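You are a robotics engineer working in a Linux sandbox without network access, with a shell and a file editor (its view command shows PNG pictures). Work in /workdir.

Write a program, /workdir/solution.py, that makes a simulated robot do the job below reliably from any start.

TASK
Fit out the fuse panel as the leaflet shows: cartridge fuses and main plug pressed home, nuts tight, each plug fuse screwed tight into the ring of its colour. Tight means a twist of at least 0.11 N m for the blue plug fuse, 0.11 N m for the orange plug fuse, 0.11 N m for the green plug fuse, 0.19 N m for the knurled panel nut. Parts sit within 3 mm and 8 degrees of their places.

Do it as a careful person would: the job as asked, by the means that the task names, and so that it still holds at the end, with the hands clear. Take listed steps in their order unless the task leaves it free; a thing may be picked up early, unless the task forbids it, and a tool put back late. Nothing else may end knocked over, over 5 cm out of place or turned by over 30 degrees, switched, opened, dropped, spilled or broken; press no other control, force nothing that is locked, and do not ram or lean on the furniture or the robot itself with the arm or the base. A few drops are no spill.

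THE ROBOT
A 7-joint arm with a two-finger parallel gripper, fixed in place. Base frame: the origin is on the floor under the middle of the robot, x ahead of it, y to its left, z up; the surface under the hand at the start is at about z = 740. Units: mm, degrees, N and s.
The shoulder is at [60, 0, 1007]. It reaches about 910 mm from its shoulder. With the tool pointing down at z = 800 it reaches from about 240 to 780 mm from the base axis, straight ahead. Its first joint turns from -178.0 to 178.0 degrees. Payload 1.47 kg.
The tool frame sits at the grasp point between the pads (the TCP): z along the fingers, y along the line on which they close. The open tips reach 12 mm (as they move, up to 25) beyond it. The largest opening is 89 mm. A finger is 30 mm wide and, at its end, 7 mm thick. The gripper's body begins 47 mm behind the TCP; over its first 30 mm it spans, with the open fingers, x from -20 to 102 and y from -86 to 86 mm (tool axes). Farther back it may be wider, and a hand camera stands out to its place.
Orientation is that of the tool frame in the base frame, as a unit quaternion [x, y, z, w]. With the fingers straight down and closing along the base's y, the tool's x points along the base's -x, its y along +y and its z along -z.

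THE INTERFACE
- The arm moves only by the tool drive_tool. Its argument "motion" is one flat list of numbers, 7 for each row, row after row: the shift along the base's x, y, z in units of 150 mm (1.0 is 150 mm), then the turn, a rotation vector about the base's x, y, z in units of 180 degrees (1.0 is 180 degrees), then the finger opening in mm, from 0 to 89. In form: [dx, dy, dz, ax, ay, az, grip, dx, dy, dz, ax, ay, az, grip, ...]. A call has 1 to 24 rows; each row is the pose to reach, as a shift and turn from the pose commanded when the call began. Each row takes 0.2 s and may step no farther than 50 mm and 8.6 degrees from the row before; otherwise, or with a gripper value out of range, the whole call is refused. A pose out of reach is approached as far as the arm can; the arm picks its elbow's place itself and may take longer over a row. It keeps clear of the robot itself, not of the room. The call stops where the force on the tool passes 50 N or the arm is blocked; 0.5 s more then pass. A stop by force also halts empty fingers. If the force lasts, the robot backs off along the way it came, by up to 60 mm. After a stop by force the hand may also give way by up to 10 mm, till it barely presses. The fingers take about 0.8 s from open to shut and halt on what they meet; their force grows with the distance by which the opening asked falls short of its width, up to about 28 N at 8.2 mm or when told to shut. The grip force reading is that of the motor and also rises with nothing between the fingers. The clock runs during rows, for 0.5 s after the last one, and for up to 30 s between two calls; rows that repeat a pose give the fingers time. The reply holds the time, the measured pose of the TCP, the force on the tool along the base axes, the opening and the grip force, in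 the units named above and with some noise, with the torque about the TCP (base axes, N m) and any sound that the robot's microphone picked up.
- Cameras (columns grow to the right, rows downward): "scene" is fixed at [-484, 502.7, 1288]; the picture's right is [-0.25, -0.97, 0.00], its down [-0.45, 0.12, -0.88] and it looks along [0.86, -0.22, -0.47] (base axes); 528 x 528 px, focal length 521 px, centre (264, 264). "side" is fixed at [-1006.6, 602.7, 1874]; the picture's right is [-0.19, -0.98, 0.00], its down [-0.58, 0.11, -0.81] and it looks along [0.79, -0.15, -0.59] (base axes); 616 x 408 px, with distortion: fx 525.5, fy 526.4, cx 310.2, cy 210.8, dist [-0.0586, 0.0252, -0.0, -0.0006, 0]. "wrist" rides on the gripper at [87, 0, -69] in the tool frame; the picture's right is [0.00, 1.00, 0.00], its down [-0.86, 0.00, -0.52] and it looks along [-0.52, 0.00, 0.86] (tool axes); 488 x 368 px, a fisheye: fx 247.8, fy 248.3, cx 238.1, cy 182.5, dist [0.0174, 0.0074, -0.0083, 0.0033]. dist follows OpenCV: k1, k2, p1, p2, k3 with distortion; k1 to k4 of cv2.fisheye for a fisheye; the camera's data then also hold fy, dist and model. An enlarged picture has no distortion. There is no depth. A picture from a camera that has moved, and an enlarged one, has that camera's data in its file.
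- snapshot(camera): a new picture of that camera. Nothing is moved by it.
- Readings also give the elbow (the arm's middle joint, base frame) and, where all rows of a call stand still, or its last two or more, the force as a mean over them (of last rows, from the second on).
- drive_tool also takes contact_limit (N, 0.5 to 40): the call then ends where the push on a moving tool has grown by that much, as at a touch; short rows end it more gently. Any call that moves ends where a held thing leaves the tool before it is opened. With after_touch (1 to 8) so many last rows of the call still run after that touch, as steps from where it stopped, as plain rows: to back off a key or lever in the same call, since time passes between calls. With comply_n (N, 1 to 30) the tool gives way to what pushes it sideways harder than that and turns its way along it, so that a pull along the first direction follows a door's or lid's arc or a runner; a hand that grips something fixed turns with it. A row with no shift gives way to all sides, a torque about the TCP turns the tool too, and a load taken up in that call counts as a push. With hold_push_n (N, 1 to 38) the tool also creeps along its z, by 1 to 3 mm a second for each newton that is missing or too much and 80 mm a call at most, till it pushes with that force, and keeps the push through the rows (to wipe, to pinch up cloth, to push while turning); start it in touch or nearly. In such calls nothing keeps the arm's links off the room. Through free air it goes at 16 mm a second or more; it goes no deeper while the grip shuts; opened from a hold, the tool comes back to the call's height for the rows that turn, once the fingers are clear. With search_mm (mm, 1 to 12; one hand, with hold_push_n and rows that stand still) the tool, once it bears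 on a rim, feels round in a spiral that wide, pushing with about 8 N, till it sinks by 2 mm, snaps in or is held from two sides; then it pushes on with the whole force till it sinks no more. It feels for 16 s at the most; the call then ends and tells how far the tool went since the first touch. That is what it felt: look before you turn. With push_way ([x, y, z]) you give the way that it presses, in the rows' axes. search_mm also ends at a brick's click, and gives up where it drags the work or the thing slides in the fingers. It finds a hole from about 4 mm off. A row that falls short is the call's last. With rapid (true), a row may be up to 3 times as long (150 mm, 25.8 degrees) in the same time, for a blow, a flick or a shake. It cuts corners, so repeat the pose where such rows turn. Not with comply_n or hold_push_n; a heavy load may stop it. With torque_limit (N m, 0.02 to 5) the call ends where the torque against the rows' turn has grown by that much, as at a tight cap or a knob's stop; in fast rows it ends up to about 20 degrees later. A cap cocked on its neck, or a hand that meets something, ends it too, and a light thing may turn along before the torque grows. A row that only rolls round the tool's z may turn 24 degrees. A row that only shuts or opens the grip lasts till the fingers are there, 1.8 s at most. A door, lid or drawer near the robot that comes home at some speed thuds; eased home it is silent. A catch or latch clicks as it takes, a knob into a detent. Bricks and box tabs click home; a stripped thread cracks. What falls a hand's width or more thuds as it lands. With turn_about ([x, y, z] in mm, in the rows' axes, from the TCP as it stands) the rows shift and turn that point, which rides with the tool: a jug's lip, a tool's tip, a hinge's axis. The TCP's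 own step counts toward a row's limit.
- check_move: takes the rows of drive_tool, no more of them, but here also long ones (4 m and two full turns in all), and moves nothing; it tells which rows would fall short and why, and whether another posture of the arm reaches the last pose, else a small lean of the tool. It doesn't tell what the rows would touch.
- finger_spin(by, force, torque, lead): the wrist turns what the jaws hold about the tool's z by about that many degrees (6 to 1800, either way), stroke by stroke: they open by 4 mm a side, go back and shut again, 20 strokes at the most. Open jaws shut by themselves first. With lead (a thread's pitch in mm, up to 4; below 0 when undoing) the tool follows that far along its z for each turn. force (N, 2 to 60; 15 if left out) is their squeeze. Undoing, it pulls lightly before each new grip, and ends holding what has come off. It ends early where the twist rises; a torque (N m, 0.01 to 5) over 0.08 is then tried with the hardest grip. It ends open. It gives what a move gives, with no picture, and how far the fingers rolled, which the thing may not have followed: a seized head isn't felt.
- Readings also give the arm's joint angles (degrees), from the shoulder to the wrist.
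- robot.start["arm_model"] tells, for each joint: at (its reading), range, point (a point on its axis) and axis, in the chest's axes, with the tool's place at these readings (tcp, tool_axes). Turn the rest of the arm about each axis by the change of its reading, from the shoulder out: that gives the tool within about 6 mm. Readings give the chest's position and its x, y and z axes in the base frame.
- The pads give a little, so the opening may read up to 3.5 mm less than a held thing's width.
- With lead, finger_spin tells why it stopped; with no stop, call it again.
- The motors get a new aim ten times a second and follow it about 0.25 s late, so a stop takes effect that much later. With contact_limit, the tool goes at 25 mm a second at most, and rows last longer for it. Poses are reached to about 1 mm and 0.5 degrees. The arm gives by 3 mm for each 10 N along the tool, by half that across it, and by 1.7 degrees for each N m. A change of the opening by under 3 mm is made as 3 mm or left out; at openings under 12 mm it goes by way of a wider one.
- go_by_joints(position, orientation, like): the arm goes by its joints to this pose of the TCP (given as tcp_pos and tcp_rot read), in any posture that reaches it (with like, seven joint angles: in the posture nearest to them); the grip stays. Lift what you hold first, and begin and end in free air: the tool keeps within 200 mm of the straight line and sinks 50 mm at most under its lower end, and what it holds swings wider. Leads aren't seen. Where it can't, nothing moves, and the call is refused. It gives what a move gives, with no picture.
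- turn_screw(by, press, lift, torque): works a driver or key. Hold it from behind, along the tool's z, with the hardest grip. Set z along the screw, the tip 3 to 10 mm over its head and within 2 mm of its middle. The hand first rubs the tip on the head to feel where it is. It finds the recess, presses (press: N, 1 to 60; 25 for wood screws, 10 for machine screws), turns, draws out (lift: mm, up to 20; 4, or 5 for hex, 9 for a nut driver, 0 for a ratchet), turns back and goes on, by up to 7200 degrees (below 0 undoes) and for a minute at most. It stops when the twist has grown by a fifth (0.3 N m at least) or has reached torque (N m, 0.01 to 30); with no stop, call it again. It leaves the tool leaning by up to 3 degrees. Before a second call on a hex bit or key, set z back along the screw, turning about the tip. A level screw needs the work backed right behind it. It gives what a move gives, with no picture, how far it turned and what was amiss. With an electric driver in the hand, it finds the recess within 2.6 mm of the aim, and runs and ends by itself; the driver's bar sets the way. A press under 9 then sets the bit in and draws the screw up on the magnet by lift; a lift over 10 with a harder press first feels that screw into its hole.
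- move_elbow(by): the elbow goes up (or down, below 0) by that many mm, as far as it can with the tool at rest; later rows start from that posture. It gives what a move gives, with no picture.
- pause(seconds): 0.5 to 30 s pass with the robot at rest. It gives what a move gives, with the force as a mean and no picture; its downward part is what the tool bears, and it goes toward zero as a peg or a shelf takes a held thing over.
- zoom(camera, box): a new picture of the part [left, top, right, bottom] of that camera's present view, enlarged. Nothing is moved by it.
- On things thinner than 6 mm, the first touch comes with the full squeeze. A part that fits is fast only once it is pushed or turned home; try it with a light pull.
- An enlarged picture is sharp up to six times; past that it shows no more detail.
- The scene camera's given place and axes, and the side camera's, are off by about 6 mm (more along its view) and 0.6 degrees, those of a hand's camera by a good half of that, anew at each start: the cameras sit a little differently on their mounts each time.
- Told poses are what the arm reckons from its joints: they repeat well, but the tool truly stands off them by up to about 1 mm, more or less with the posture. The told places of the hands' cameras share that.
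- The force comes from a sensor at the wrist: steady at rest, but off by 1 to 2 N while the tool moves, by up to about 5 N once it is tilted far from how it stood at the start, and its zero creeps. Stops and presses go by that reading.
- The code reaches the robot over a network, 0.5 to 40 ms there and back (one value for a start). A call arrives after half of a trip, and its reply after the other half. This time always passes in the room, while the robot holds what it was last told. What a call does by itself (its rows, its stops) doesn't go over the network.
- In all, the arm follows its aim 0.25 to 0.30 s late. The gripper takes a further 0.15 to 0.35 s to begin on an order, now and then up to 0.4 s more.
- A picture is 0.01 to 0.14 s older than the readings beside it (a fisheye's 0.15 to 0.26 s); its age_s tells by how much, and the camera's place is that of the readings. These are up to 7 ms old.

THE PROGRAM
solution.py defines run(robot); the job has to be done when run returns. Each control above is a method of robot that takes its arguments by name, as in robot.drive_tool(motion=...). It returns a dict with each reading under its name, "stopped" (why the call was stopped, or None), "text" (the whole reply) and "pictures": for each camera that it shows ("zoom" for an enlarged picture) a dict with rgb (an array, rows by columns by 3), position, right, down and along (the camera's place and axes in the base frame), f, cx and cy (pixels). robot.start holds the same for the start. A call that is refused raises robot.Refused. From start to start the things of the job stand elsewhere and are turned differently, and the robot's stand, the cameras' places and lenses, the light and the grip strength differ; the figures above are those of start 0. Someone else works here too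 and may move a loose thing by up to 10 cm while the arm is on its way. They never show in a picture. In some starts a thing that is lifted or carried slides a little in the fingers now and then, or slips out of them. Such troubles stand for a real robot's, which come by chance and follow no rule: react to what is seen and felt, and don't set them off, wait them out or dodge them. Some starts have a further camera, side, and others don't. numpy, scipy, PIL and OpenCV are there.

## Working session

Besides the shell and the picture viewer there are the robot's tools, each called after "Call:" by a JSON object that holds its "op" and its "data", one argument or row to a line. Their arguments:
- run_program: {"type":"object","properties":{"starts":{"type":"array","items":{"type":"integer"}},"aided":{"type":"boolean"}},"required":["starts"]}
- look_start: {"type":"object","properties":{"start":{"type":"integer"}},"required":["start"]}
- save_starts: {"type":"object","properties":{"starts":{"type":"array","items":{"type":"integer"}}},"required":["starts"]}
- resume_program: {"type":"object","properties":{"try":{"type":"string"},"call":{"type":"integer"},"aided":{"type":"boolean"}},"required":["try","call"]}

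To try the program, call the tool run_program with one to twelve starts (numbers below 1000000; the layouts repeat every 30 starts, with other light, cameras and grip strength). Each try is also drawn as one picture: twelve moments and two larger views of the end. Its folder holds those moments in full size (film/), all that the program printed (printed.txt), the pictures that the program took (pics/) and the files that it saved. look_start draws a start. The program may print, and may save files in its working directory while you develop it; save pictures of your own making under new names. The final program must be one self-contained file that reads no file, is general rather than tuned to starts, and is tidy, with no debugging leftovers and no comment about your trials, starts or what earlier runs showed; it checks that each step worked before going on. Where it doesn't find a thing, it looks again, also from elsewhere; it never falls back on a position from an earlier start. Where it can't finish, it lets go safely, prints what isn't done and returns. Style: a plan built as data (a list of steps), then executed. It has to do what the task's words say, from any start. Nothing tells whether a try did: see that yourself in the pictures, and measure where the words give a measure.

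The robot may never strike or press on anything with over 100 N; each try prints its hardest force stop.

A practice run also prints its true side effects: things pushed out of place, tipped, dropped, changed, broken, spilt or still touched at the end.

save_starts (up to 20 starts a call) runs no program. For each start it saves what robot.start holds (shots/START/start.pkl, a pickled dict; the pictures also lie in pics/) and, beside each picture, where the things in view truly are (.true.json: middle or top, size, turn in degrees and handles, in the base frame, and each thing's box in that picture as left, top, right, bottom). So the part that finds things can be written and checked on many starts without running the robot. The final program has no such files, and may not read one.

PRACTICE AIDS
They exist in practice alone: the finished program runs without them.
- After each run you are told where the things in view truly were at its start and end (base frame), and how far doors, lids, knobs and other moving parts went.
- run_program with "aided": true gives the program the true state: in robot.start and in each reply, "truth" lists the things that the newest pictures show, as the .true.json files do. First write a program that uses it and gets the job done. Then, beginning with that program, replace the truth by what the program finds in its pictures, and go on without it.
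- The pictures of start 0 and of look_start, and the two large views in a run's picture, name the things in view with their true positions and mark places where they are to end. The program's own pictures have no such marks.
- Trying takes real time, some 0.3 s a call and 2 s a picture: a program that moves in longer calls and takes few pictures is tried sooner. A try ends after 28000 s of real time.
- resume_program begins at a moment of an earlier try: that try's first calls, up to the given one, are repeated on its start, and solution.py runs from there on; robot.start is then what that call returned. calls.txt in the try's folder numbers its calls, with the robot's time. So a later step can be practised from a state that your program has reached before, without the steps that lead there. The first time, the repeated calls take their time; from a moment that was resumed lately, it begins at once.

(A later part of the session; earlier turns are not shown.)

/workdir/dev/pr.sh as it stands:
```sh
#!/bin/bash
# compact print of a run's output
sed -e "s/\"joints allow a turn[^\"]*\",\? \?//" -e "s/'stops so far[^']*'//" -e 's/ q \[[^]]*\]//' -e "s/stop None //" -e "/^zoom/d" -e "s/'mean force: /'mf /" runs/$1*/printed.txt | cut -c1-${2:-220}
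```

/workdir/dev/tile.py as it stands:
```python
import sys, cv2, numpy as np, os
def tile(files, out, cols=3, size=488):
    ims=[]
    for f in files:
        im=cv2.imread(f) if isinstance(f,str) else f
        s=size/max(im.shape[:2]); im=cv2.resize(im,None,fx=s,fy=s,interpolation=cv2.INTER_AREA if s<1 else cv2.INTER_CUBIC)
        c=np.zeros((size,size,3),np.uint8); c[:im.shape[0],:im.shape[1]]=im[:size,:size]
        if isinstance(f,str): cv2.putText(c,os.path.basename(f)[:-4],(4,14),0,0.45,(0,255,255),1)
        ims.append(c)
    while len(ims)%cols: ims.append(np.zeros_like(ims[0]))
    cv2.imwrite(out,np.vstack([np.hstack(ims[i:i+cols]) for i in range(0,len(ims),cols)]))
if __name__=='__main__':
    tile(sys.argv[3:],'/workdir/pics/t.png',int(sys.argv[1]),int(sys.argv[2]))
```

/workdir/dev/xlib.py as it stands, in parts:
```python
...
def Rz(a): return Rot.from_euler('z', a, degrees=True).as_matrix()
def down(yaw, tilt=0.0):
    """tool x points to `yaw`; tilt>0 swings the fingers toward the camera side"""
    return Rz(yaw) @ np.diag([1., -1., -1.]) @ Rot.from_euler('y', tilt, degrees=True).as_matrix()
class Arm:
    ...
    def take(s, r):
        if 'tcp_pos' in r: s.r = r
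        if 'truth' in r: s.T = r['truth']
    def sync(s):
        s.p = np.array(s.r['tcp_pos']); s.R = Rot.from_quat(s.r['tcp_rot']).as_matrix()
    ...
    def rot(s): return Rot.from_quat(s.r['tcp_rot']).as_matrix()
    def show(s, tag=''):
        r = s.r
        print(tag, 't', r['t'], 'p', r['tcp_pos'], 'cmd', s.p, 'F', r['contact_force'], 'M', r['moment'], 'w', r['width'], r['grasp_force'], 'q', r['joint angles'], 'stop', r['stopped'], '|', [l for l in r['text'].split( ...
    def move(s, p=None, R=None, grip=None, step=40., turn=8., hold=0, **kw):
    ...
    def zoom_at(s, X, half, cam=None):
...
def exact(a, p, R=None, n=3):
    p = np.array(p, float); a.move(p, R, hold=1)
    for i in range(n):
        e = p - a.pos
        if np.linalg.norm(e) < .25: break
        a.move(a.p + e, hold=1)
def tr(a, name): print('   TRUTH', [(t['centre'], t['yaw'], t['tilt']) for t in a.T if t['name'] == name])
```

Call:
{"op": "run_program", "data": {
  "starts": [0],
  "aided": true
}}

```text
start 0: the program ran to its end; ended at 158 s after 58 calls; force stops 0; side effects: none; picture: runs/007_start0/film.png
truly, at the start (base frame, mm): panel cover middle [344.0, 288.0, 751.0], turned -46.0 degrees; cartridge fuse middle [204.0, 498.0, 761.0], turned -45.0 degrees; cartridge fuse middle [237.0, 532.0, 761.0], turned -45.0 degrees; knurled panel nut middle [243.0, 460.0, 755.0], turned -2.0 degrees; knurled panel nut middle [165.0, 462.0, 755.0], turned -64.0 degrees; blue plug fuse middle [483.0, 122.0, 758.0], turned -39.0 degrees; orange plug fuse middle [562.0, 28.0, 758.0], turned -65.0 degrees; green plug fuse middle [742.0, 245.0, 758.0], turned 136.0 degrees; blue plug fuse middle [640.0, 68.0, 758.0], turned 43.0 degrees; main plug middle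 [97.0, 549.0, 762.0], turned 165.0 degrees; fuse panel middle [463.0, 421.0, 763.0], turned -45.0 degrees; drilled fuse block middle [587.0, 191.0, 751.0], turned -45.0 degrees
truly, at the end (base frame, mm): panel cover middle [463.0, 421.0, 785.0], turned -45.0 degrees; cartridge fuse middle [204.0, 498.0, 761.0], turned -45.0 degrees; cartridge fuse middle [237.0, 532.0, 761.0], turned -45.0 degrees; knurled panel nut middle [243.0, 460.0, 755.0], turned -2.0 degrees; knurled panel nut middle [367.0, 518.0, 786.0], turned -59.0 degrees; blue plug fuse middle [483.0, 122.0, 758.0], turned -39.0 degrees; orange plug fuse middle [562.0, 28.0, 758.0], turned -65.0 degrees; green plug fuse middle [742.0, 245.0, 758.0], turned 136.0 degrees; blue plug fuse middle [640.0, 68.0, 758.0], turned 43.0 degrees; main plug middle [97.0, 549.0, 762.0], turned 165.0 degrees; fuse parts board middle [224.0, 519.0, 752.0], turned -45.0 degrees; fuse panel middle [464.0, 421.0, 763.0], turned -45.0 degrees; fuse panel leaflet middle [549.0, 642.0, 873.0], turned -34.0 degrees; projector bulb carton middle [170.0, 792.0, 749.0], turned -41.0 degrees; drilled fuse block middle [587.0, 191.0, 751.0], turned -45.0 degrees; green mailer right inner wall middle [3.0, 715.0, 741.0], turned to -0.0 degrees (shut 90.0, open 0.0)
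truly, parts that move: green mailer right inner wall turns from 90 (shut) to 0 (open) degrees: -0 at the start, -0 to -0 on the way, -0 at the end; green mailer right wall top turns from 90 (shut) to 0 (open) degrees: -0 at the start, -0 to -0 on the way, -0 at the end; green mailer right outer wall turns from 90 (shut) to 0 (open) degrees: -0 at the start, -0 to -0 on the way, -0 at the end
e: [1.29, -0.24, -0.75]', "joints allow a turn about the tool's z of: [280.0, -130.0]"]
down t 52.6 p [367.6, 517.8, 811.5] cmd [367.25 518.26 810.3 ] F [2.5, -1.0, 1.9] M [-0.1, 0.04, 0.02] w 23.3 27.9 q [40.5, 37.8, 23.2, 93.6, -17.8, 52.3, -64.6] stop None | ['mean force: [2.14, -1.22, 1.45]', "joints allow a turn about the tool's z of: [280.0, -130.0]"]
down t 53.7 p [367.6, 517.8, 811.5] cmd [367.25 518.26 808.8 ] F [1.9, -2.1, 3.5] M [-0.09, 0.04, 0.01] w 23.3 27.5 q [40.5, 37.8, 23.2, 93.5, -17.8, 52.3, -64.6] stop None | ['mean force: [1.97, -2.06, 3.39]', "joints allow a turn about the tool's z of: [280.0, -130.0]"]
down t 54.9 p [367.5, 517.8, 811.5] cmd [367.25 518.26 807.3 ] F [0.8, -4.1, 6.8] M [-0.11, 0.02, 0.02] w 23.3 27.9 q [40.5, 37.8, 23.1, 93.6, -17.9, 52.3, -64.6] stop None | ['mean force: [0.99, -3.96, 6.74]', "joints allow a turn about the tool's z of: [280.0, -130.0]"]
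zoom [169. 168. 307. 306.] 3.17 times; it has an f, cx and cy of its own 785.0 244.2 49.4 (488, 488, 3)
   TRUTH [([243.0, 460.0, 755.0], -2.0, 0), ([367.0, 518.0, 790.0], -59.0, 0)]
time 68.36088943481445
spin t 74.0 p [367.1, 518.1, 810.6] cmd [367.1 518.1 810.6] F [0.0, 0.0, 0.0] M [-0.01, 0.01, -0.01] w 35.5 0.0 q [65.6, 35.7, -7.5, 93.9, 5.4, 50.8, 101.3] stop None | ['mean force: [0.07, 0.08, 0.01]', 'fingers rolled: 360.0', 'strokes: 3']
   TRUTH [([243.0, 460.0, 755.0], -2.0, 0), ([367.0, 518.0, 789.0], -59.0, 0)]
time 100.00259160995483
spin t 102.4 p [367.8, 517.8, 810.0] cmd [367.8 517.8 810. ] F [-0.2, 0.0, 0.3] M [-0.01, -0.02, 0.0] w 35.5 0.0 q [62.8, 35.8, -4.3, 93.6, 3.1, 51.1, 102.5] stop None | ['mean force: [-0.04, 0.01, 0.18]', 'fingers rolled: 360.0', 'strokes: 3']
   TRUTH [([243.0, 460.0, 755.0], -2.0, 0), ([367.0, 518.0, 788.0], -59.0, 0)]
time 145.85941624641418
spin t 130.0 p [367.0, 518.7, 808.7] cmd [367.  518.7 808.7] F [-0.1, 0.2, 0.2] M [-0.03, -0.02, -0.01] w 35.5 0.1 q [61.7, 36.1, -2.7, 93.2, 1.4, 51.3, 103.5] stop None | ['mean force: [0.07, 0.32, 0.12]', 'fingers rolled: 360.0', 'strokes: 3']
   TRUTH [([243.0, 460.0, 755.0], -2.0, 0), ([367.0, 518.0, 787.0], -59.0, 0)]
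time 196.1883053779602
spin t 157.9 p [367.5, 518.4, 808.0] cmd [367.5 518.4 808. ] F [0.0, 0.4, 0.1] M [-0.05, 0.01, -0.01] w 35.5 0.0 q [60.7, 36.2, -1.6, 93.1, 0.9, 51.4, 103.5] stop None | ['mean force: [0.0, 0.34, 0.09]', 'fingers rolled: 360.0', 'strokes: 3']
   TRUTH [([243.0, 460.0, 755.0], -2.0, 0), ([367.0, 518.0, 786.0], -59.0, 0)]
time 240.62516450881958
```

```bash
cd /workdir; dev/pr.sh 007 700 | cut -c1-700 | tail -n +5;  python3 dev/tile.py 4 400 $(ls runs/007_start0/pics/*.png | tail -n +6)
```

```text
   TRUTH [([343.0, 288.0, 821.0], -46.0, 0)]
off [  3.34  -0.72 -19.3 ]
over t 13.6 p [460.3, 423.6, 819.9] cmd [460.26 423.62 820.  ] F [0.1, 0.1, -3.0] M [-0.02, 0.01, 0.01] w 10.0 28.1 | []
   TRUTH [([462.0, 421.0, 801.0], -45.0, 0)]
down t 14.8 p [460.3, 423.3, 818.8] cmd [460.26 423.62 818.5 ] F [0.1, 0.1, -3.2] M [-0.03, 0.01, 0.0] w 10.0 28.0 | ['mf [0.1, 0.12, -3.15]', ]
down t 15.9 p [460.4, 423.4, 816.7] cmd [460.26 423.62 817.  ] F [-0.1, 0.3, -3.2] M [-0.06, -0.03, 0.0] w 10.0 27.2 | ['mf [-0.08, 0.29, -3.17]', ]
down t 17.1 p [460.4, 423.4, 815.7] cmd [460.26 423.62 815.5 ] F [-0.1, 0.0, -3.2] M [-0.01, -0.01, 0.0] w 10.0 27.7 | ['mf [-0.02, 0.14, -3.15]', ]
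down t 18.2 p [460.5, 423.7, 813.6] cmd [460.26 423.62 814.  ] F [-0.1, 0.2, -3.1] M [-0.04, -0.02, 0.0] w 10.0 27.3 | ['mf [0.06, 0.27, -3.14]', ]
down t 19.4 p [460.3, 423.5, 812.7] cmd [460.26 423.62 812.5 ] F [-0.1, 0.1, -3.0] M [-0.02, -0.02, 0.0] w 10.0 27.9 | ['mf [-0.09, 0.15, -3.06]', ]
down t 20.5 p [460.6, 423.6, 810.6] cmd [460.26 423.62 811.  ] F [0.1, 0.1, -3.1] M [-0.02, 0.01, 0.01] w 10.0 28.0 | ['mf [0.02, 0.19, -3.06]', ]
down t 21.7 p [460.5, 423.5, 809.6] cmd [460.26 423.62 809.5 ] F [0.0, 0.1, -3.1] M [-0.01, 0.0, 0.0] w 10.0 27.8 | ['mf [0.03, 0.06, -3.15]', ]
down t 22.8 p [460.5, 423.6, 807.6] cmd [460.26 423.62 808.  ] F [-0.1, 0.2, -3.1] M [-0.03, -0.01, 0.0] w 10.0 27.9 | ['mf [0.1, 0.21, -2.97]', ]
down t 24.0 p [460.4, 423.7, 806.6] cmd [460.26 423.62 806.5 ] F [0.2, 0.3, -3.0] M [-0.05, 0.02, 0.0] w 10.0 27.7 | ['mf [0.12, 0.27, -2.95]', ]
down t 25.1 p [460.7, 423.7, 804.9] cmd [460.26 423.62 805.  ] F [0.1, 0.2, -3.0] M [-0.06, -0.03, 0.0] w 10.0 27.7 | ['mf [0.11, 0.29, -3.09]', ]
down t 26.3 p [460.2, 424.0, 804.6] cmd [460.26 423.62 803.5 ] F [-0.1, -0.2, -0.9] M [-0.09, -0.17, -0.07] w 10.0 28.0 | ['mf [-0.13, -0.03, -1.36]', ]
down t 27.4 p [460.5, 424.1, 804.5] cmd [460.26 423.62 802.  ] F [-0.9, -1.0, 1.9] M [0.12, -0.24, -0.01] w 10.0 28.0 | ['mf [-0.29, -0.32, 1.42]', ]
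down t 28.6 p [460.7, 424.2, 804.4] cmd [460.26 423.62 800.5 ] F [-1.4, -1.5, 5.6] M [-0.12, 0.0, 0.04] w 10.0 28.2 | ['mf [-1.46, -1.43, 5.57]', ]
down t 29.7 p [460.7, 424.2, 804.4] cmd [460.26 423.62 799.  ] F [-1.2, -0.5, 6.8] M [-0.11, 0.14, -0.03] w 10.0 28.1 | ['mf [-1.37, -0.56, 6.6]', ]
open t 31.7 p [460.2, 423.5, 804.5] cmd [460.26 423.62 799.  ] F [0.3, 0.2, -0.1] M [-0.01, 0.04, 0.0] w 23.7 0.1 | ['mf [0.21, 0.18, -0.5]', ]
   TRUTH [([462.0, 420.0, 785.0], -45.0, 0)]
time 36.924057960510254
grip nut t 38.5 p [165.0, 461.8, 776.7] cmd [165. 462. 777.] F [0.2, 0.1, 0.0] M [-0.04, 0.03, -0.01] w 23.7 28.1 | ['mf [0.07, 0.14, 0.0]', ]
over t 45.7 p [366.6, 518.3, 819.6] cmd [367.25 518.26 819.3 ] F [0.2, 0.1, -0.5] M [-0.01, 0.04, 0.0] w 23.7 27.6 | []
down t 46.8 p [366.6, 518.1, 817.4] cmd [367.25 518.26 817.8 ] F [0.1, 0.1, -0.2] M [0.0, 0.02, 0.01] w 23.7 27.8 | ['mf [0.11, 0.13, -0.27]', ]
down t 48.0 p [366.6, 518.1, 816.2] cmd [367.25 518.26 816.3 ] F [0.0, 0.2, -0.1] M [-0.03, 0.01, 0.0] w 23.7 28.1 | ['mf [0.12, 0.18, -0.13]', ]
down t 49.1 p [366.5, 518.2, 815.1] cmd [367.25 518.26 814.8 ] F [0.1, 0.2, -0.1] M [-0.04, 0.02, 0.01] w 23.7 28.2 | ['mf [0.14, 0.19, -0.17]', ]
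down t 50.3 p [367.3, 517.9, 812.9] cmd [367.25 518.26 813.3 ] F [1.3, -0.3, -0.5] M [-0.01, 0.02, 0.0] w 23.3 28.0 | ['mf [0.5, 0.04, -0.08]', ]
down t 51.4 p [367.6, 517.8, 811.5] cmd [367.25 518.26 811.8 ] F [1.3, -0.2, -1.0] M [-0.05, 0.01, 0.0] w 23.3 27.8 | ['mf [1.29, -0.24, -0.75]', ]
down t 52.6 p [367.6, 517.8, 811.5] cmd [367.25 518.26 810.3 ] F [2.5, -1.0, 1.9] M [-0.1, 0.04, 0.02] w 23.3 27.9 | ['mf [2.14, -1.22, 1.45]', ]
down t 53.7 p [367.6, 517.8, 811.5] cmd [367.25 518.26 808.8 ] F [1.9, -2.1, 3.5] M [-0.09, 0.04, 0.01] w 23.3 27.5 | ['mf [1.97, -2.06, 3.39]', ]
down t 54.9 p [367.5, 517.8, 811.5] cmd [367.25 518.26 807.3 ] F [0.8, -4.1, 6.8] M [-0.11, 0.02, 0.02] w 23.3 27.9 | ['mf [0.99, -3.96, 6.74]', ]
   TRUTH [([243.0, 460.0, 755.0], -2.0, 0), ([367.0, 518.0, 790.0], -59.0, 0)]
time 68.36088943481445
spin t 74.0 p [367.1, 518.1, 810.6] cmd [367.1 518.1 810.6] F [0.0, 0.0, 0.0] M [-0.01, 0.01, -0.01] w 35.5 0.0 | ['mf [0.07, 0.08, 0.01]', 'fingers rolled: 360.0', 'strokes: 3']
   TRUTH [([243.0, 460.0, 755.0], -2.0, 0), ([367.0, 518.0, 789.0], -59.0, 0)]
time 100.00259160995483
spin t 102.4 p [367.8, 517.8, 810.0] cmd [367.8 517.8 810. ] F [-0.2, 0.0, 0.3] M [-0.01, -0.02, 0.0] w 35.5 0.0 | ['mf [-0.04, 0.01, 0.18]', 'fingers rolled: 360.0', 'strokes: 3']
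   TRUTH [([243.0, 460.0, 755.0], -2.0, 0), ([367.0, 518.0, 788.0], -59.0, 0)]
time 145.85941624641418
spin t 130.0 p [367.0, 518.7, 808.7] cmd [367.  518.7 808.7] F [-0.1, 0.2, 0.2] M [-0.03, -0.02, -0.01] w 35.5 0.1 | ['mf [0.07, 0.32, 0.12]', 'fingers rolled: 360.0', 'strokes: 3']
   TRUTH [([243.0, 460.0, 755.0], -2.0, 0), ([367.0, 518.0, 787.0], -59.0, 0)]
time 196.1883053779602
spin t 157.9 p [367.5, 518.4, 808.0] cmd [367.5 518.4 808. ] F [0.0, 0.4, 0.1] M [-0.05, 0.01, -0.01] w 35.5 0.0 | ['mf [0.0, 0.34, 0.09]', 'fingers rolled: 360.0', 'strokes: 3']
   TRUTH [([243.0, 460.0, 755.0], -2.0, 0), ([367.0, 518.0, 786.0], -59.0, 0)]
time 240.62516450881958
```

View /workdir/pics/t.png

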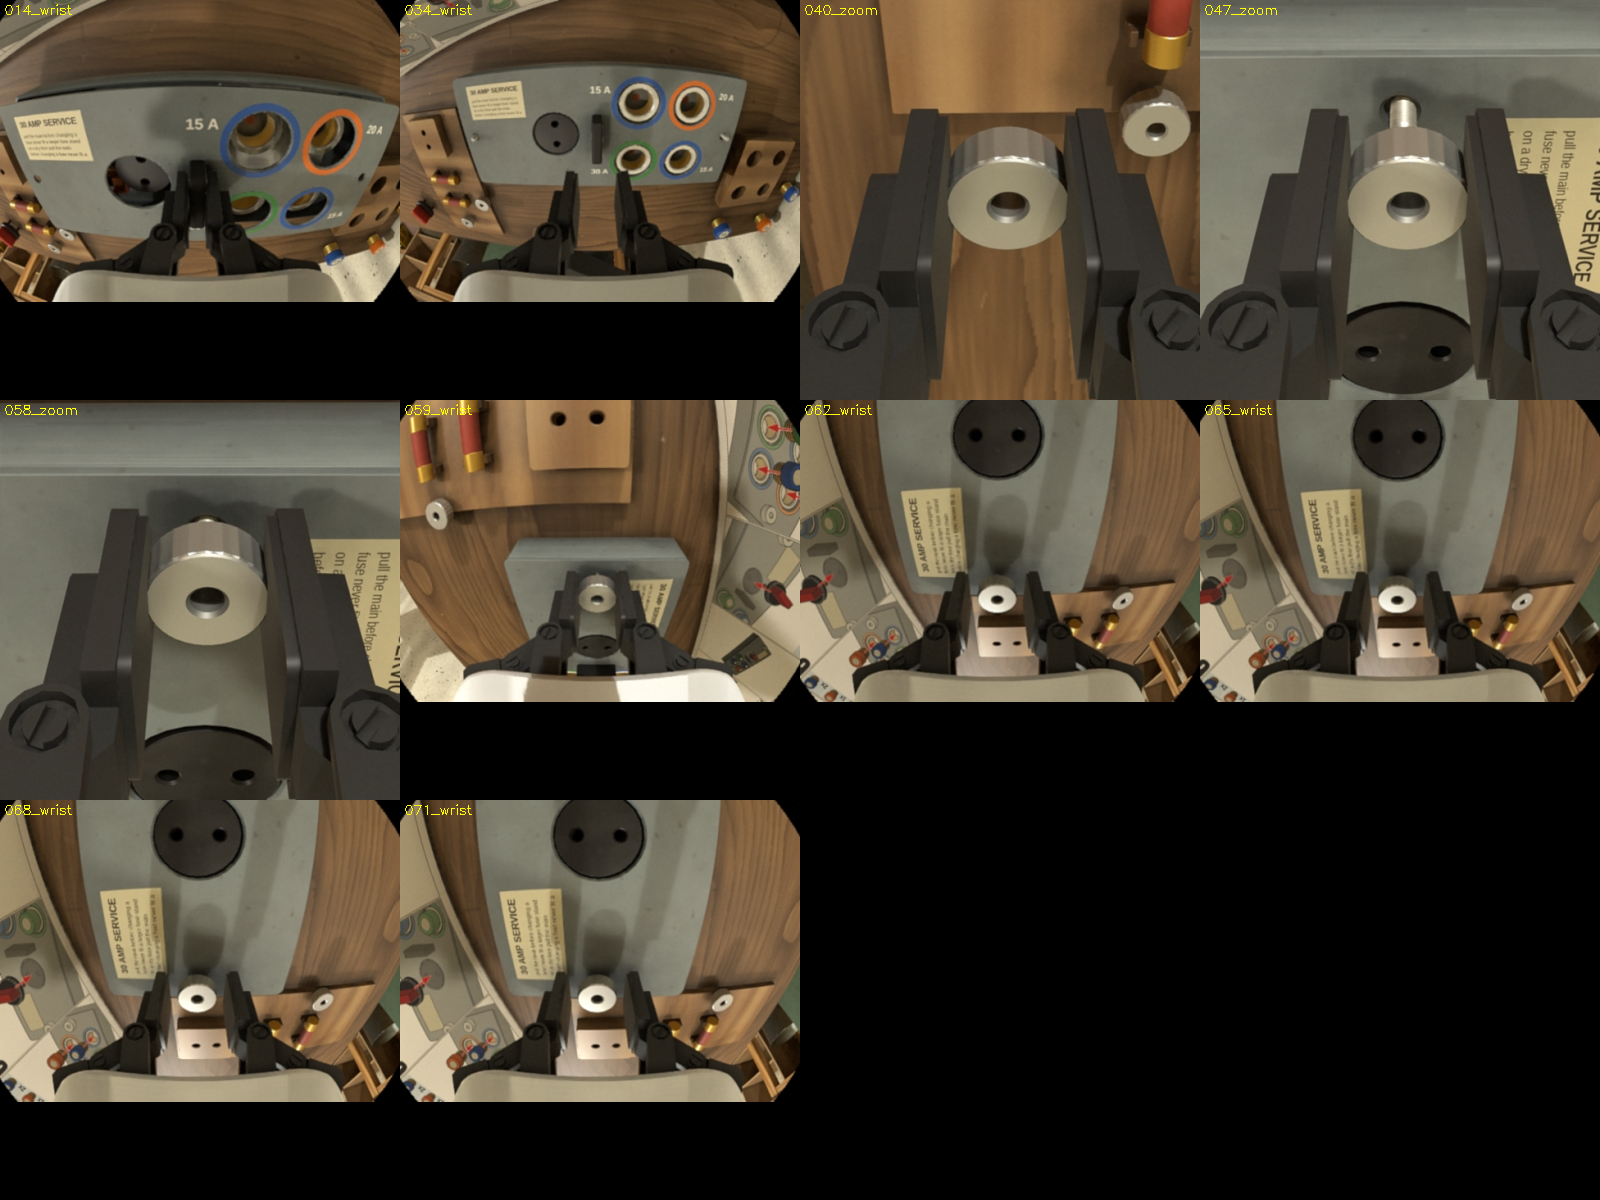

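```bash
cd /workdir
cat > dev/e5.py <<'EOF'
def roll(a, deg, grip, rate=24, dz=0, **kw):
    n = int(np.ceil(abs(deg) / rate)); z = a.R[:, 2]
    rows = [[0, 0, -dz * k / n / 150, *(z * deg * k / n / 180), grip] for k in range(1, n + 1)]
    a.take(a.robot.drive_tool(motion=[float(v) for r in rows for v in r], **kw)); a.grip = grip
    if a.r['stopped']: a.sync(); return False
    a.R = Rot.from_rotvec(z * deg, degrees=True).as_matrix() @ a.R; a.p = a.p - [0, 0, dz]; return True
def yaw(a): return np.degrees(np.arctan2(a.rot[1, 0], a.rot[0, 0]))
def screw(a, name, wopen, n, lim, lead):
    for i in range(n):
        t = time.time()
        a.move(grip=wopen); roll(a, -(135 - yaw(a)), wopen); a.move(grip=0); a.show('grip')
        ok = roll(a, 180, 0, rate=8.5, dz=lead / 2, torque_limit=.05); a.show('stroke yaw %.1f' % yaw(a)); print(time.time() - t)
        if not ok: break
    for i in range(25):
        roll(a, 3, 0); a.call0 = a.take(a.robot.pause(seconds=.5)); print('yaw %.1f' % yaw(a), a.r['moment'], a.r['contact_force'], a.r['tcp_pos'], a.r['width'], [l for l in a.r['text'].split('\n') if 'heard' in l])
        if abs(a.r['moment'][2]) > lim: break
    a.move(grip=wopen); a.take(a.robot.snapshot(camera='wrist')); tr(a, name)
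def run(robot):
    a = Arm(robot)
    RP = Rz(-45.1); O = np.array([507.41, 376.3, 740]) - RP @ [62.5, 0, 0]
    W = lambda x, y, z: O + RP @ [x, y, z]
    a.move([367.4, 518.2, 807], down(yaw(a)))
    screw(a, 'knurled panel nut', 32, 8, .3, 0)
    a.move(a.p + [0, 0, 80]); roll(a, -(135 - yaw(a)), 48)
    F = np.array([483., 122, 758])
    a.move(F + [0, 0, 130], down(135)); exact(a, F + [0, 0, 6 + 24.4]); a.move(grip=0); a.show('grip fuse')
    a.move(a.p + [0, 0, 90], hold=2); a.zoom_at(a.pos + [0, 0, -22], 35)
    a.move(W(90, -32, 130)); exact(a, W(90, -32, 36 + 24 + 24.4 + 4)); a.show('over'); a.zoom_at(a.pos + [0, 0, -32], 45)
    for i in range(16):
        a.move(a.p + [0, 0, -2], hold=1); a.show('down')
        if a.r['contact_force'][2] > 3: break
    a.zoom_at(a.pos + [0, 0, -22], 35); a.move(grip=42); a.take(robot.snapshot(camera='wrist')); tr(a, 'blue plug fuse'); a.sync(); a.move(R=down(135))
    screw(a, 'blue plug fuse', 42, 10, .2, 3.6)
    a.move(a.p + [0, 0, 80]); roll(a, -(135 - yaw(a)), 30)
    M = np.array([97., 549, 762])
    a.move(M + [0, 0, 130], down(75)); exact(a, M + [0, 0, 5 + 25]); a.move(grip=0); a.show('grip main')
    a.move(a.p + [0, 0, 90], hold=2); a.zoom_at(a.pos + [0, 0, -25], 35); a.take(robot.snapshot(camera='wrist')); tr(a, 'main plug')
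    a.move(W(-44.7, 0, 130), down(45)); exact(a, W(-44.7, 0, 36 + 27 + 25 + 4)); a.show('over'); a.zoom_at(a.pos + [0, 0, -32], 45)
    for i in range(22):
        a.move(a.p + [0, 0, -2], hold=1); a.show('down')
        if a.r['contact_force'][2] > 30: break
    a.zoom_at(a.pos + [0, 0, -22], 35); a.move(grip=30); a.move(a.p + [0, 0, 90], hold=2); a.take(robot.snapshot(camera='wrist')); tr(a, 'main plug')
    a.zoom_at(W(0, 0, 40), 150)
EOF
cat dev/xlib.py dev/e5.py > solution.py; tail -3 runs/007_start0/calls.txt
```

```text
56 130.0 s snapshot
57 157.9 s finger_spin
58 157.9 s snapshot
```

Call:
{"op": "resume_program", "data": {
  "try": "007_start0",
  "call": 57,
  "aided": true
}}

```text
start 0: the program ran to its end; ended at 348 s after 163 calls; force stops 0; side effects: none; picture: runs/008_start0/film.png
truly, at the start (base frame, mm): panel cover middle [344.0, 288.0, 751.0], turned -46.0 degrees; cartridge fuse middle [204.0, 498.0, 761.0], turned -45.0 degrees; cartridge fuse middle [237.0, 532.0, 761.0], turned -45.0 degrees; knurled panel nut middle [243.0, 460.0, 755.0], turned -2.0 degrees; knurled panel nut middle [165.0, 462.0, 755.0], turned -64.0 degrees; blue plug fuse middle [483.0, 122.0, 758.0], turned -39.0 degrees; orange plug fuse middle [562.0, 28.0, 758.0], turned -65.0 degrees; green plug fuse middle [742.0, 245.0, 758.0], turned 136.0 degrees; blue plug fuse middle [640.0, 68.0, 758.0], turned 43.0 degrees; main plug middle [97.0, 549.0, 762.0], turned 165.0 degrees; fuse panel middle [463.0, 421.0, 763.0], turned -45.0 degrees; drilled fuse block middle [587.0, 191.0, 751.0], turned -45.0 degrees
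truly, at the end (base frame, mm): panel cover middle [462.0, 421.0, 785.0], turned -46.0 degrees; cartridge fuse middle [204.0, 498.0, 761.0], turned -45.0 degrees; cartridge fuse middle [237.0, 532.0, 761.0], turned -45.0 degrees; knurled panel nut middle [243.0, 460.0, 755.0], turned -2.0 degrees; knurled panel nut middle [367.0, 518.0, 786.0], turned 34.0 degrees; blue plug fuse middle [504.0, 334.0, 775.0], turned 148.0 degrees; orange plug fuse middle [562.0, 28.0, 758.0], turned -65.0 degrees; green plug fuse middle [742.0, 245.0, 758.0], turned 136.0 degrees; blue plug fuse middle [640.0, 68.0, 758.0], turned 43.0 degrees; main plug middle [432.0, 453.0, 785.0], turned 135.0 degrees; fuse panel middle [463.0, 421.0, 763.0], turned -45.0 degrees; fuse panel leaflet middle [549.0, 642.0, 873.0], turned -34.0 degrees; fuse parts board middle [224.0, 519.0, 752.0], turned -45.0 degrees; drilled fuse block middle [587.0, 191.0, 751.0], turned -45.0 degrees; projector bulb carton middle [170.0, 792.0, 749.0], turned -41.0 degrees
truly, parts that move: green mailer right inner wall turns from 90 (shut) to 0 (open) degrees: -0 at the start, -0 to -0 on the way, -0 at the end; green mailer right wall top turns from 90 (shut) to 0 (open) degrees: -0 at the start, -0 to -0 on the way, -0 at the end; green mailer right outer wall turns from 90 (shut) to 0 (open) degrees: -0 at the start, -0 to -0 on the way, -0 at the end; green mailer right front ear turns from 90 (shut) to 0 (open) degrees: -0 at the start, -0 to -0 on the way, -0 at the end
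 None | ["joints allow a turn about the tool's z of: [200.0, -210.0]"]
down t 336.5 p [431.9, 452.7, 818.9] cmd [431.16 452.24 810.2 ] F [-2.8, -5.5, 14.7] M [-0.28, 0.13, -0.12] w 11.8 28.1 q [39.4, 32.7, 13.2, 98.2, -9.4, 50.5, 11.6] stop None | ["joints allow a turn about the tool's z of: [200.0, -210.0]"]
down t 337.5 p [431.8, 452.6, 818.3] cmd [431.16 452.24 808.2 ] F [-2.7, -5.0, 16.1] M [-0.26, 0.16, -0.13] w 11.8 28.6 q [39.4, 32.6, 13.2, 98.4, -9.3, 50.2, 11.6] stop None | ["joints allow a turn about the tool's z of: [200.0, -210.0]"]
down t 338.4 p [431.6, 452.5, 814.3] cmd [431.16 452.24 806.2 ] F [-1.9, -2.9, 13.1] M [-0.26, 0.06, -0.13] w 11.8 28.0 q [39.4, 32.9, 13.1, 98.6, -9.4, 49.5, 11.6] stop None | ["joints allow a turn about the tool's z of: [200.0, -210.0]", 'heard: snap']
down t 339.4 p [431.6, 452.6, 814.2] cmd [431.16 452.24 804.2 ] F [-2.7, -4.2, 16.6] M [-0.37, 0.15, -0.13] w 11.8 27.7 q [39.5, 33.0, 13.1, 98.5, -9.5, 49.7, 11.7] stop None | ["joints allow a turn about the tool's z of: [200.0, -210.0]"]
down t 340.3 p [431.7, 452.6, 814.2] cmd [431.16 452.24 802.2 ] F [-3.9, -5.8, 19.9] M [-0.43, 0.2, -0.12] w 11.8 27.3 q [39.5, 33.1, 13.1, 98.3, -9.5, 49.9, 11.7] stop None | ["joints allow a turn about the tool's z of: [200.0, -210.0]"]
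down t 341.3 p [431.7, 452.6, 814.2] cmd [431.16 452.24 800.2 ] F [-5.2, -7.7, 23.4] M [-0.44, 0.26, -0.13] w 11.8 28.7 q [39.5, 33.1, 13.1, 98.3, -9.5, 49.9, 11.7] stop None | ["joints allow a turn about the tool's z of: [200.0, -210.0]"]
down t 342.2 p [431.7, 452.6, 814.2] cmd [431.16 452.24 798.2 ] F [-6.6, -9.3, 26.7] M [-0.46, 0.26, -0.12] w 11.8 28.0 q [39.4, 33.1, 13.1, 98.3, -9.5, 49.8, 11.6] stop None | ["joints allow a turn about the tool's z of: [200.0, -210.0]"]
down t 343.2 p [431.7, 452.6, 814.1] cmd [431.16 452.24 796.2 ] F [-7.8, -10.8, 30.0] M [-0.45, 0.27, -0.13] w 11.8 27.7 q [39.4, 33.1, 13.1, 98.4, -9.5, 49.6, 11.6] stop None | ["joints allow a turn about the tool's z of: [200.0, -210.0]"]
down t 344.1 p [431.7, 452.7, 814.0] cmd [431.16 452.24 794.2 ] F [-8.9, -12.5, 33.1] M [-0.4, 0.24, -0.13] w 11.8 28.0 q [39.4, 33.0, 13.1, 98.6, -9.5, 49.3, 11.7] stop None | ["joints allow a turn about the tool's z of: [200.0, -210.0]"]
zoom [169. 168. 307. 306.] 3.17 times; it has an f, cx and cy of its own 785.0 244.2 49.4 (488, 488, 3)
   TRUTH [([432.0, 453.0, 785.0], 135.0, 0)]
zoom [108.   0. 481. 350.] 0.46 times; it has an f, cx and cy of its own 113.8 243.8 243.8 (488, 488, 3)
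```

```bash
cd /workdir; dev/pr.sh 008 170 | sed -e 's/cmd \[[^]]*\] //' | head -100 | cut -c1-150;  python3 dev/tile.py 5 330 $(ls runs/008_start0/pics/*.png | tail -n 11)
```

```text
grip t 163.4 p [367.3, 518.2, 806.5] F [-0.5, 0.1, 0.2] M [-0.05, -0.03, 0.0] w 23.3 28.1 | ['mf [-0.22, 0.2, 0.27]', ]
stroke yaw -45.0 t 170.7 p [367.4, 518.1, 806.1] F [0.3, 1.4, 0.1] M [-0.05, -0.03, -0.02] w 23.3 28.3 | []
30.670644760131836
grip t 176.0 p [367.6, 517.7, 806.2] F [0.2, 0.5, 0.4] M [-0.08, 0.04, -0.02] w 23.3 28.6 | ['mf [0.11, 0.54, 0.18]', ]
stroke yaw 123.9 t 177.1 p [367.6, 517.7, 806.2] F [0.2, 0.1, 0.6] M [-0.06, 0.02, -0.02] w 23.3 28.0 stop stopped in row 3: the torque grew by th
11.466068506240845
yaw 120.9 [-0.07, 0.01, 0.01] [-0.2, 0.4, 0.6] [367.6, 517.7, 806.2] 23.3 []
yaw 117.6 [-0.04, 0.02, -0.02] [-0.2, 0.3, 0.4] [367.5, 517.7, 806.2] 23.3 []
yaw 114.7 [-0.09, 0.03, 0.02] [0.3, 0.3, 0.2] [367.5, 517.7, 806.1] 23.3 []
yaw 112.0 [-0.03, 0.01, 0.01] [-0.1, 0.2, 0.2] [367.5, 517.7, 806.1] 23.3 []
yaw 108.7 [-0.07, 0.03, 0.02] [-0.5, -0.1, 0.2] [367.5, 517.7, 806.1] 23.3 []
yaw 106.0 [-0.1, 0.02, 0.01] [-0.1, 0.5, 0.2] [367.5, 517.6, 806.1] 23.3 []
yaw 102.9 [-0.05, 0.06, 0.02] [0.3, 0.1, 0.1] [367.4, 517.6, 806.1] 23.3 []
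yaw 99.7 [-0.04, 0.01, 0.0] [-0.2, 0.2, 0.0] [367.4, 517.6, 806.1] 23.3 []
yaw 96.8 [-0.08, 0.03, 0.0] [-0.1, 0.4, 0.1] [367.4, 517.6, 806.1] 23.3 []
yaw 93.9 [-0.05, 0.03, 0.0] [0.1, 0.3, 0.1] [367.4, 517.6, 806.1] 23.3 []
yaw 91.0 [-0.07, 0.04, 0.01] [0.2, 0.5, 0.2] [367.4, 517.6, 806.1] 23.3 []
yaw 87.9 [-0.09, 0.01, 0.02] [0.0, 0.5, 0.2] [367.3, 517.6, 806.1] 23.3 []
yaw 84.9 [-0.04, 0.03, -0.01] [0.2, 0.3, 0.2] [367.3, 517.6, 806.1] 23.3 []
yaw 82.0 [-0.09, 0.03, -0.01] [-0.1, 0.5, 0.1] [367.3, 517.6, 806.1] 23.3 []
yaw 79.1 [-0.08, 0.05, 0.0] [0.3, 0.5, 0.3] [367.3, 517.7, 806.1] 23.3 []
yaw 75.6 [-0.08, 0.01, 0.01] [0.1, 0.5, 0.2] [367.3, 517.7, 806.0] 23.3 []
yaw 72.9 [-0.08, 0.05, -0.03] [0.1, 0.6, 0.3] [367.2, 517.7, 806.0] 23.3 []
yaw 69.6 [-0.07, 0.0, 0.01] [-0.2, 0.5, 0.3] [367.2, 517.7, 806.0] 23.3 []
yaw 67.2 [-0.07, 0.06, 0.01] [0.5, 0.4, 0.2] [367.2, 517.7, 806.0] 23.3 []
yaw 63.8 [-0.03, 0.0, 0.0] [0.1, 0.6, 0.2] [367.2, 517.7, 806.0] 23.3 []
yaw 60.9 [-0.1, 0.03, 0.0] [-0.2, 0.7, 0.3] [367.2, 517.7, 806.0] 23.3 []
yaw 57.8 [-0.07, 0.01, -0.01] [-0.1, 0.0, 0.2] [367.1, 517.7, 806.0] 23.3 []
yaw 55.0 [-0.05, -0.01, 0.01] [0.0, 0.2, 0.2] [367.1, 517.7, 806.0] 23.3 []
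yaw 51.7 [-0.05, 0.09, 0.01] [0.2, 0.5, 0.0] [367.2, 517.7, 806.0] 23.3 []
yaw 49.0 [-0.02, 0.04, -0.01] [0.1, 0.2, 0.3] [367.1, 517.8, 806.0] 23.3 []
   TRUTH [([243.0, 460.0, 755.0], -2.0, 0), ([367.0, 518.0, 786.0], 34.0, 0)]
grip fuse t 235.2 p [484.0, 122.4, 787.7] F [0.0, 0.5, 0.6] M [-0.09, -0.01, 0.0] w 32.9 27.7 | ['mf [-0.06, 0.43, 0.4]', ]
over t 242.5 p [504.4, 333.4, 828.3] F [0.0, 0.4, 0.1] M [-0.06, -0.01, 0.0] w 32.9 27.9 | []
down t 243.4 p [504.6, 333.3, 827.1] F [0.4, 0.6, 0.0] M [-0.1, 0.06, 0.0] w 32.9 27.6 | []
down t 244.4 p [504.2, 333.3, 824.6] F [0.3, 0.2, 0.1] M [-0.03, 0.05, -0.01] w 32.9 27.9 | []
down t 245.3 p [504.2, 333.4, 822.4] F [0.3, 0.4, 0.3] M [-0.06, 0.04, 0.0] w 32.9 28.2 | []
down t 246.3 p [504.4, 333.3, 820.3] F [0.0, 0.5, 0.0] M [-0.08, 0.0, 0.0] w 32.9 27.5 | []
down t 247.2 p [503.3, 333.7, 819.2] F [0.1, 0.4, 0.1] M [-0.06, 0.02, 0.0] w 32.9 28.1 | []
down t 248.2 p [503.7, 333.8, 816.9] F [0.5, 0.5, -0.1] M [-0.04, 0.0, 0.0] w 32.9 27.5 | []
down t 249.2 p [503.8, 333.7, 814.8] F [0.2, 0.7, -0.2] M [-0.1, 0.01, 0.0] w 32.9 27.7 | []
down t 250.1 p [503.7, 333.8, 812.7] F [0.2, 0.5, 0.2] M [-0.07, 0.0, 0.0] w 32.9 27.9 | []
down t 251.1 p [503.9, 333.7, 810.5] F [0.3, 0.8, -0.2] M [-0.07, -0.01, 0.0] w 32.9 28.0 | []
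down t 252.0 p [504.2, 333.9, 809.6] F [-0.6, -0.4, 2.6] M [-0.11, 0.06, 0.0] w 32.9 28.4 | []
down t 252.9 p [504.2, 333.9, 809.6] F [-1.8, -1.3, 6.1] M [-0.15, 0.14, 0.0] w 32.9 27.9 | []
   TRUTH [([504.0, 334.0, 780.0], -38.0, 0), ([640.0, 68.0, 758.0], 43.0, 0)]
grip t 258.5 p [504.2, 334.0, 806.8] F [0.2, 0.1, 0.7] M [-0.12, 0.05, 0.0] w 32.9 27.8 | ['mf [-0.03, 0.38, 0.56]', ]
stroke yaw -44.8 t 267.1 p [503.7, 334.3, 805.0] F [-1.0, 1.2, 0.1] M [-0.08, -0.01, -0.01] w 32.9 27.6 | []
28.019805908203125
grip t 271.9 p [504.0, 334.2, 805.3] F [-0.1, 0.0, 0.6] M [-0.06, 0.03, -0.01] w 32.9 28.0 | ['mf [0.04, 0.29, 0.51]', ]
stroke yaw -45.0 t 280.4 p [503.9, 334.2, 803.6] F [-0.3, 0.0, 3.2] M [-0.03, 0.0, 0.02] w 32.9 27.3 | []
26.317521333694458
grip t 285.3 p [504.3, 333.7, 803.4] F [0.2, 0.8, 0.3] M [-0.07, 0.01, -0.01] w 32.9 28.3 | ['mf [0.13, 0.51, 0.21]', ]
stroke yaw -17.0 t 291.4 p [503.3, 334.2, 801.8] F [-1.3, 0.5, 0.1] M [-0.06, -0.01, -0.03] w 32.9 28.0 stop stopped in row 21: the torque grew by
22.318145990371704
yaw -19.7 [-0.01, 0.01, 0.03] [-0.2, 0.2, 0.1] [503.3, 334.2, 801.8] 32.9 []
yaw -22.8 [-0.06, -0.05, 0.06] [-0.3, 0.4, 0.2] [503.3, 334.3, 801.8] 32.9 []
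yaw -25.4 [-0.07, 0.0, 0.1] [0.2, 0.5, 0.1] [503.3, 334.3, 801.7] 32.9 []
yaw -28.6 [-0.04, 0.04, 0.14] [0.5, 0.4, 0.0] [503.3, 334.3, 801.7] 32.9 []
yaw -31.6 [-0.1, -0.12, 0.15] [-0.1, 0.2, 0.1] [503.4, 334.4, 801.7] 32.9 []
yaw -34.4 [-0.04, -0.04, 0.17] [-0.1, 0.3, -0.1] [503.4, 334.4, 801.7] 32.9 []
yaw -37.6 [-0.02, -0.07, 0.19] [-0.2, 0.2, 0.0] [503.4, 334.5, 801.7] 32.9 []
yaw -40.2 [-0.09, -0.05, 0.25] [0.1, 0.5, -0.1] [503.4, 334.5, 801.7] 32.6 []
   TRUTH [([504.0, 334.0, 775.0], 148.0, 0), ([640.0, 68.0, 758.0], 43.0, 0)]
grip main t 318.3 p [97.8, 548.4, 791.4] F [0.1, 0.3, 0.1] M [-0.04, 0.01, 0.0] w 11.8 27.7 | ['mf [0.04, 0.13, 0.1]', ]
   TRUTH [([97.0, 549.0, 852.0], 166.0, 1)]
over t 326.0 p [430.7, 451.6, 832.6] F [-0.1, 0.1, -0.4] M [0.0, -0.02, -0.01] w 11.8 28.1 | []
down t 327.0 p [430.9, 451.6, 830.1] F [0.0, 0.3, -0.3] M [-0.04, 0.0, 0.0] w 11.8 28.2 | []
down t 327.9 p [430.6, 451.7, 828.2] F [-0.2, 0.3, -0.2] M [-0.04, -0.03, 0.0] w 11.8 27.9 | []
down t 328.9 p [431.5, 452.0, 826.3] F [0.5, 0.6, -0.1] M [-0.04, -0.04, 0.01] w 11.8 28.0 | []
down t 329.9 p [431.6, 452.0, 825.2] F [0.2, 0.2, 2.6] M [-0.07, -0.02, -0.05] w 11.8 28.1 | []
down t 330.8 p [431.5, 452.1, 824.0] F [0.4, -0.6, 4.1] M [-0.08, -0.08, -0.07] w 11.8 28.1 | []
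down t 331.8 p [431.8, 452.3, 823.2] F [-0.2, -1.3, 5.6] M [-0.13, -0.07, -0.07] w 11.8 27.5 | []
down t 332.7 p [431.8, 452.4, 820.8] F [0.4, -1.1, 4.9] M [-0.12, 0.0, -0.12] w 11.8 28.0 | []
down t 333.7 p [431.8, 452.5, 820.7] F [-0.4, -2.3, 7.4] M [-0.15, 0.04, -0.12] w 11.8 27.4 | []
down t 334.6 p [431.8, 452.3, 820.1] F [-0.7, -1.7, 9.0] M [-0.16, 0.01, -0.14] w 11.8 27.6 | []
down t 335.6 p [431.8, 452.5, 819.4] F [-1.4, -3.1, 11.3] M [-0.17, 0.09, -0.14] w 11.8 28.4 | []
down t 336.5 p [431.9, 452.7, 818.9] F [-2.8, -5.5, 14.7] M [-0.28, 0.13, -0.12] w 11.8 28.1 | []
down t 337.5 p [431.8, 452.6, 818.3] F [-2.7, -5.0, 16.1] M [-0.26, 0.16, -0.13] w 11.8 28.6 | []
down t 338.4 p [431.6, 452.5, 814.3] F [-1.9, -2.9, 13.1] M [-0.26, 0.06, -0.13] w 11.8 28.0 | ['heard: snap']
down t 339.4 p [431.6, 452.6, 814.2] F [-2.7, -4.2, 16.6] M [-0.37, 0.15, -0.13] w 11.8 27.7 | []
down t 340.3 p [431.7, 452.6, 814.2] F [-3.9, -5.8, 19.9] M [-0.43, 0.2, -0.12] w 11.8 27.3 | []
down t 341.3 p [431.7, 452.6, 814.2] F [-5.2, -7.7, 23.4] M [-0.44, 0.26, -0.13] w 11.8 28.7 | []
down t 342.2 p [431.7, 452.6, 814.2] F [-6.6, -9.3, 26.7] M [-0.46, 0.26, -0.12] w 11.8 28.0 | []
down t 343.2 p [431.7, 452.6, 814.1] F [-7.8, -10.8, 30.0] M [-0.45, 0.27, -0.13] w 11.8 27.7 | []
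down t 344.1 p [431.7, 452.7, 814.0] F [-8.9, -12.5, 33.1] M [-0.4, 0.24, -0.13] w 11.8 28.0 | []
   TRUTH [([432.0, 453.0, 785.0], 135.0, 0)]
```

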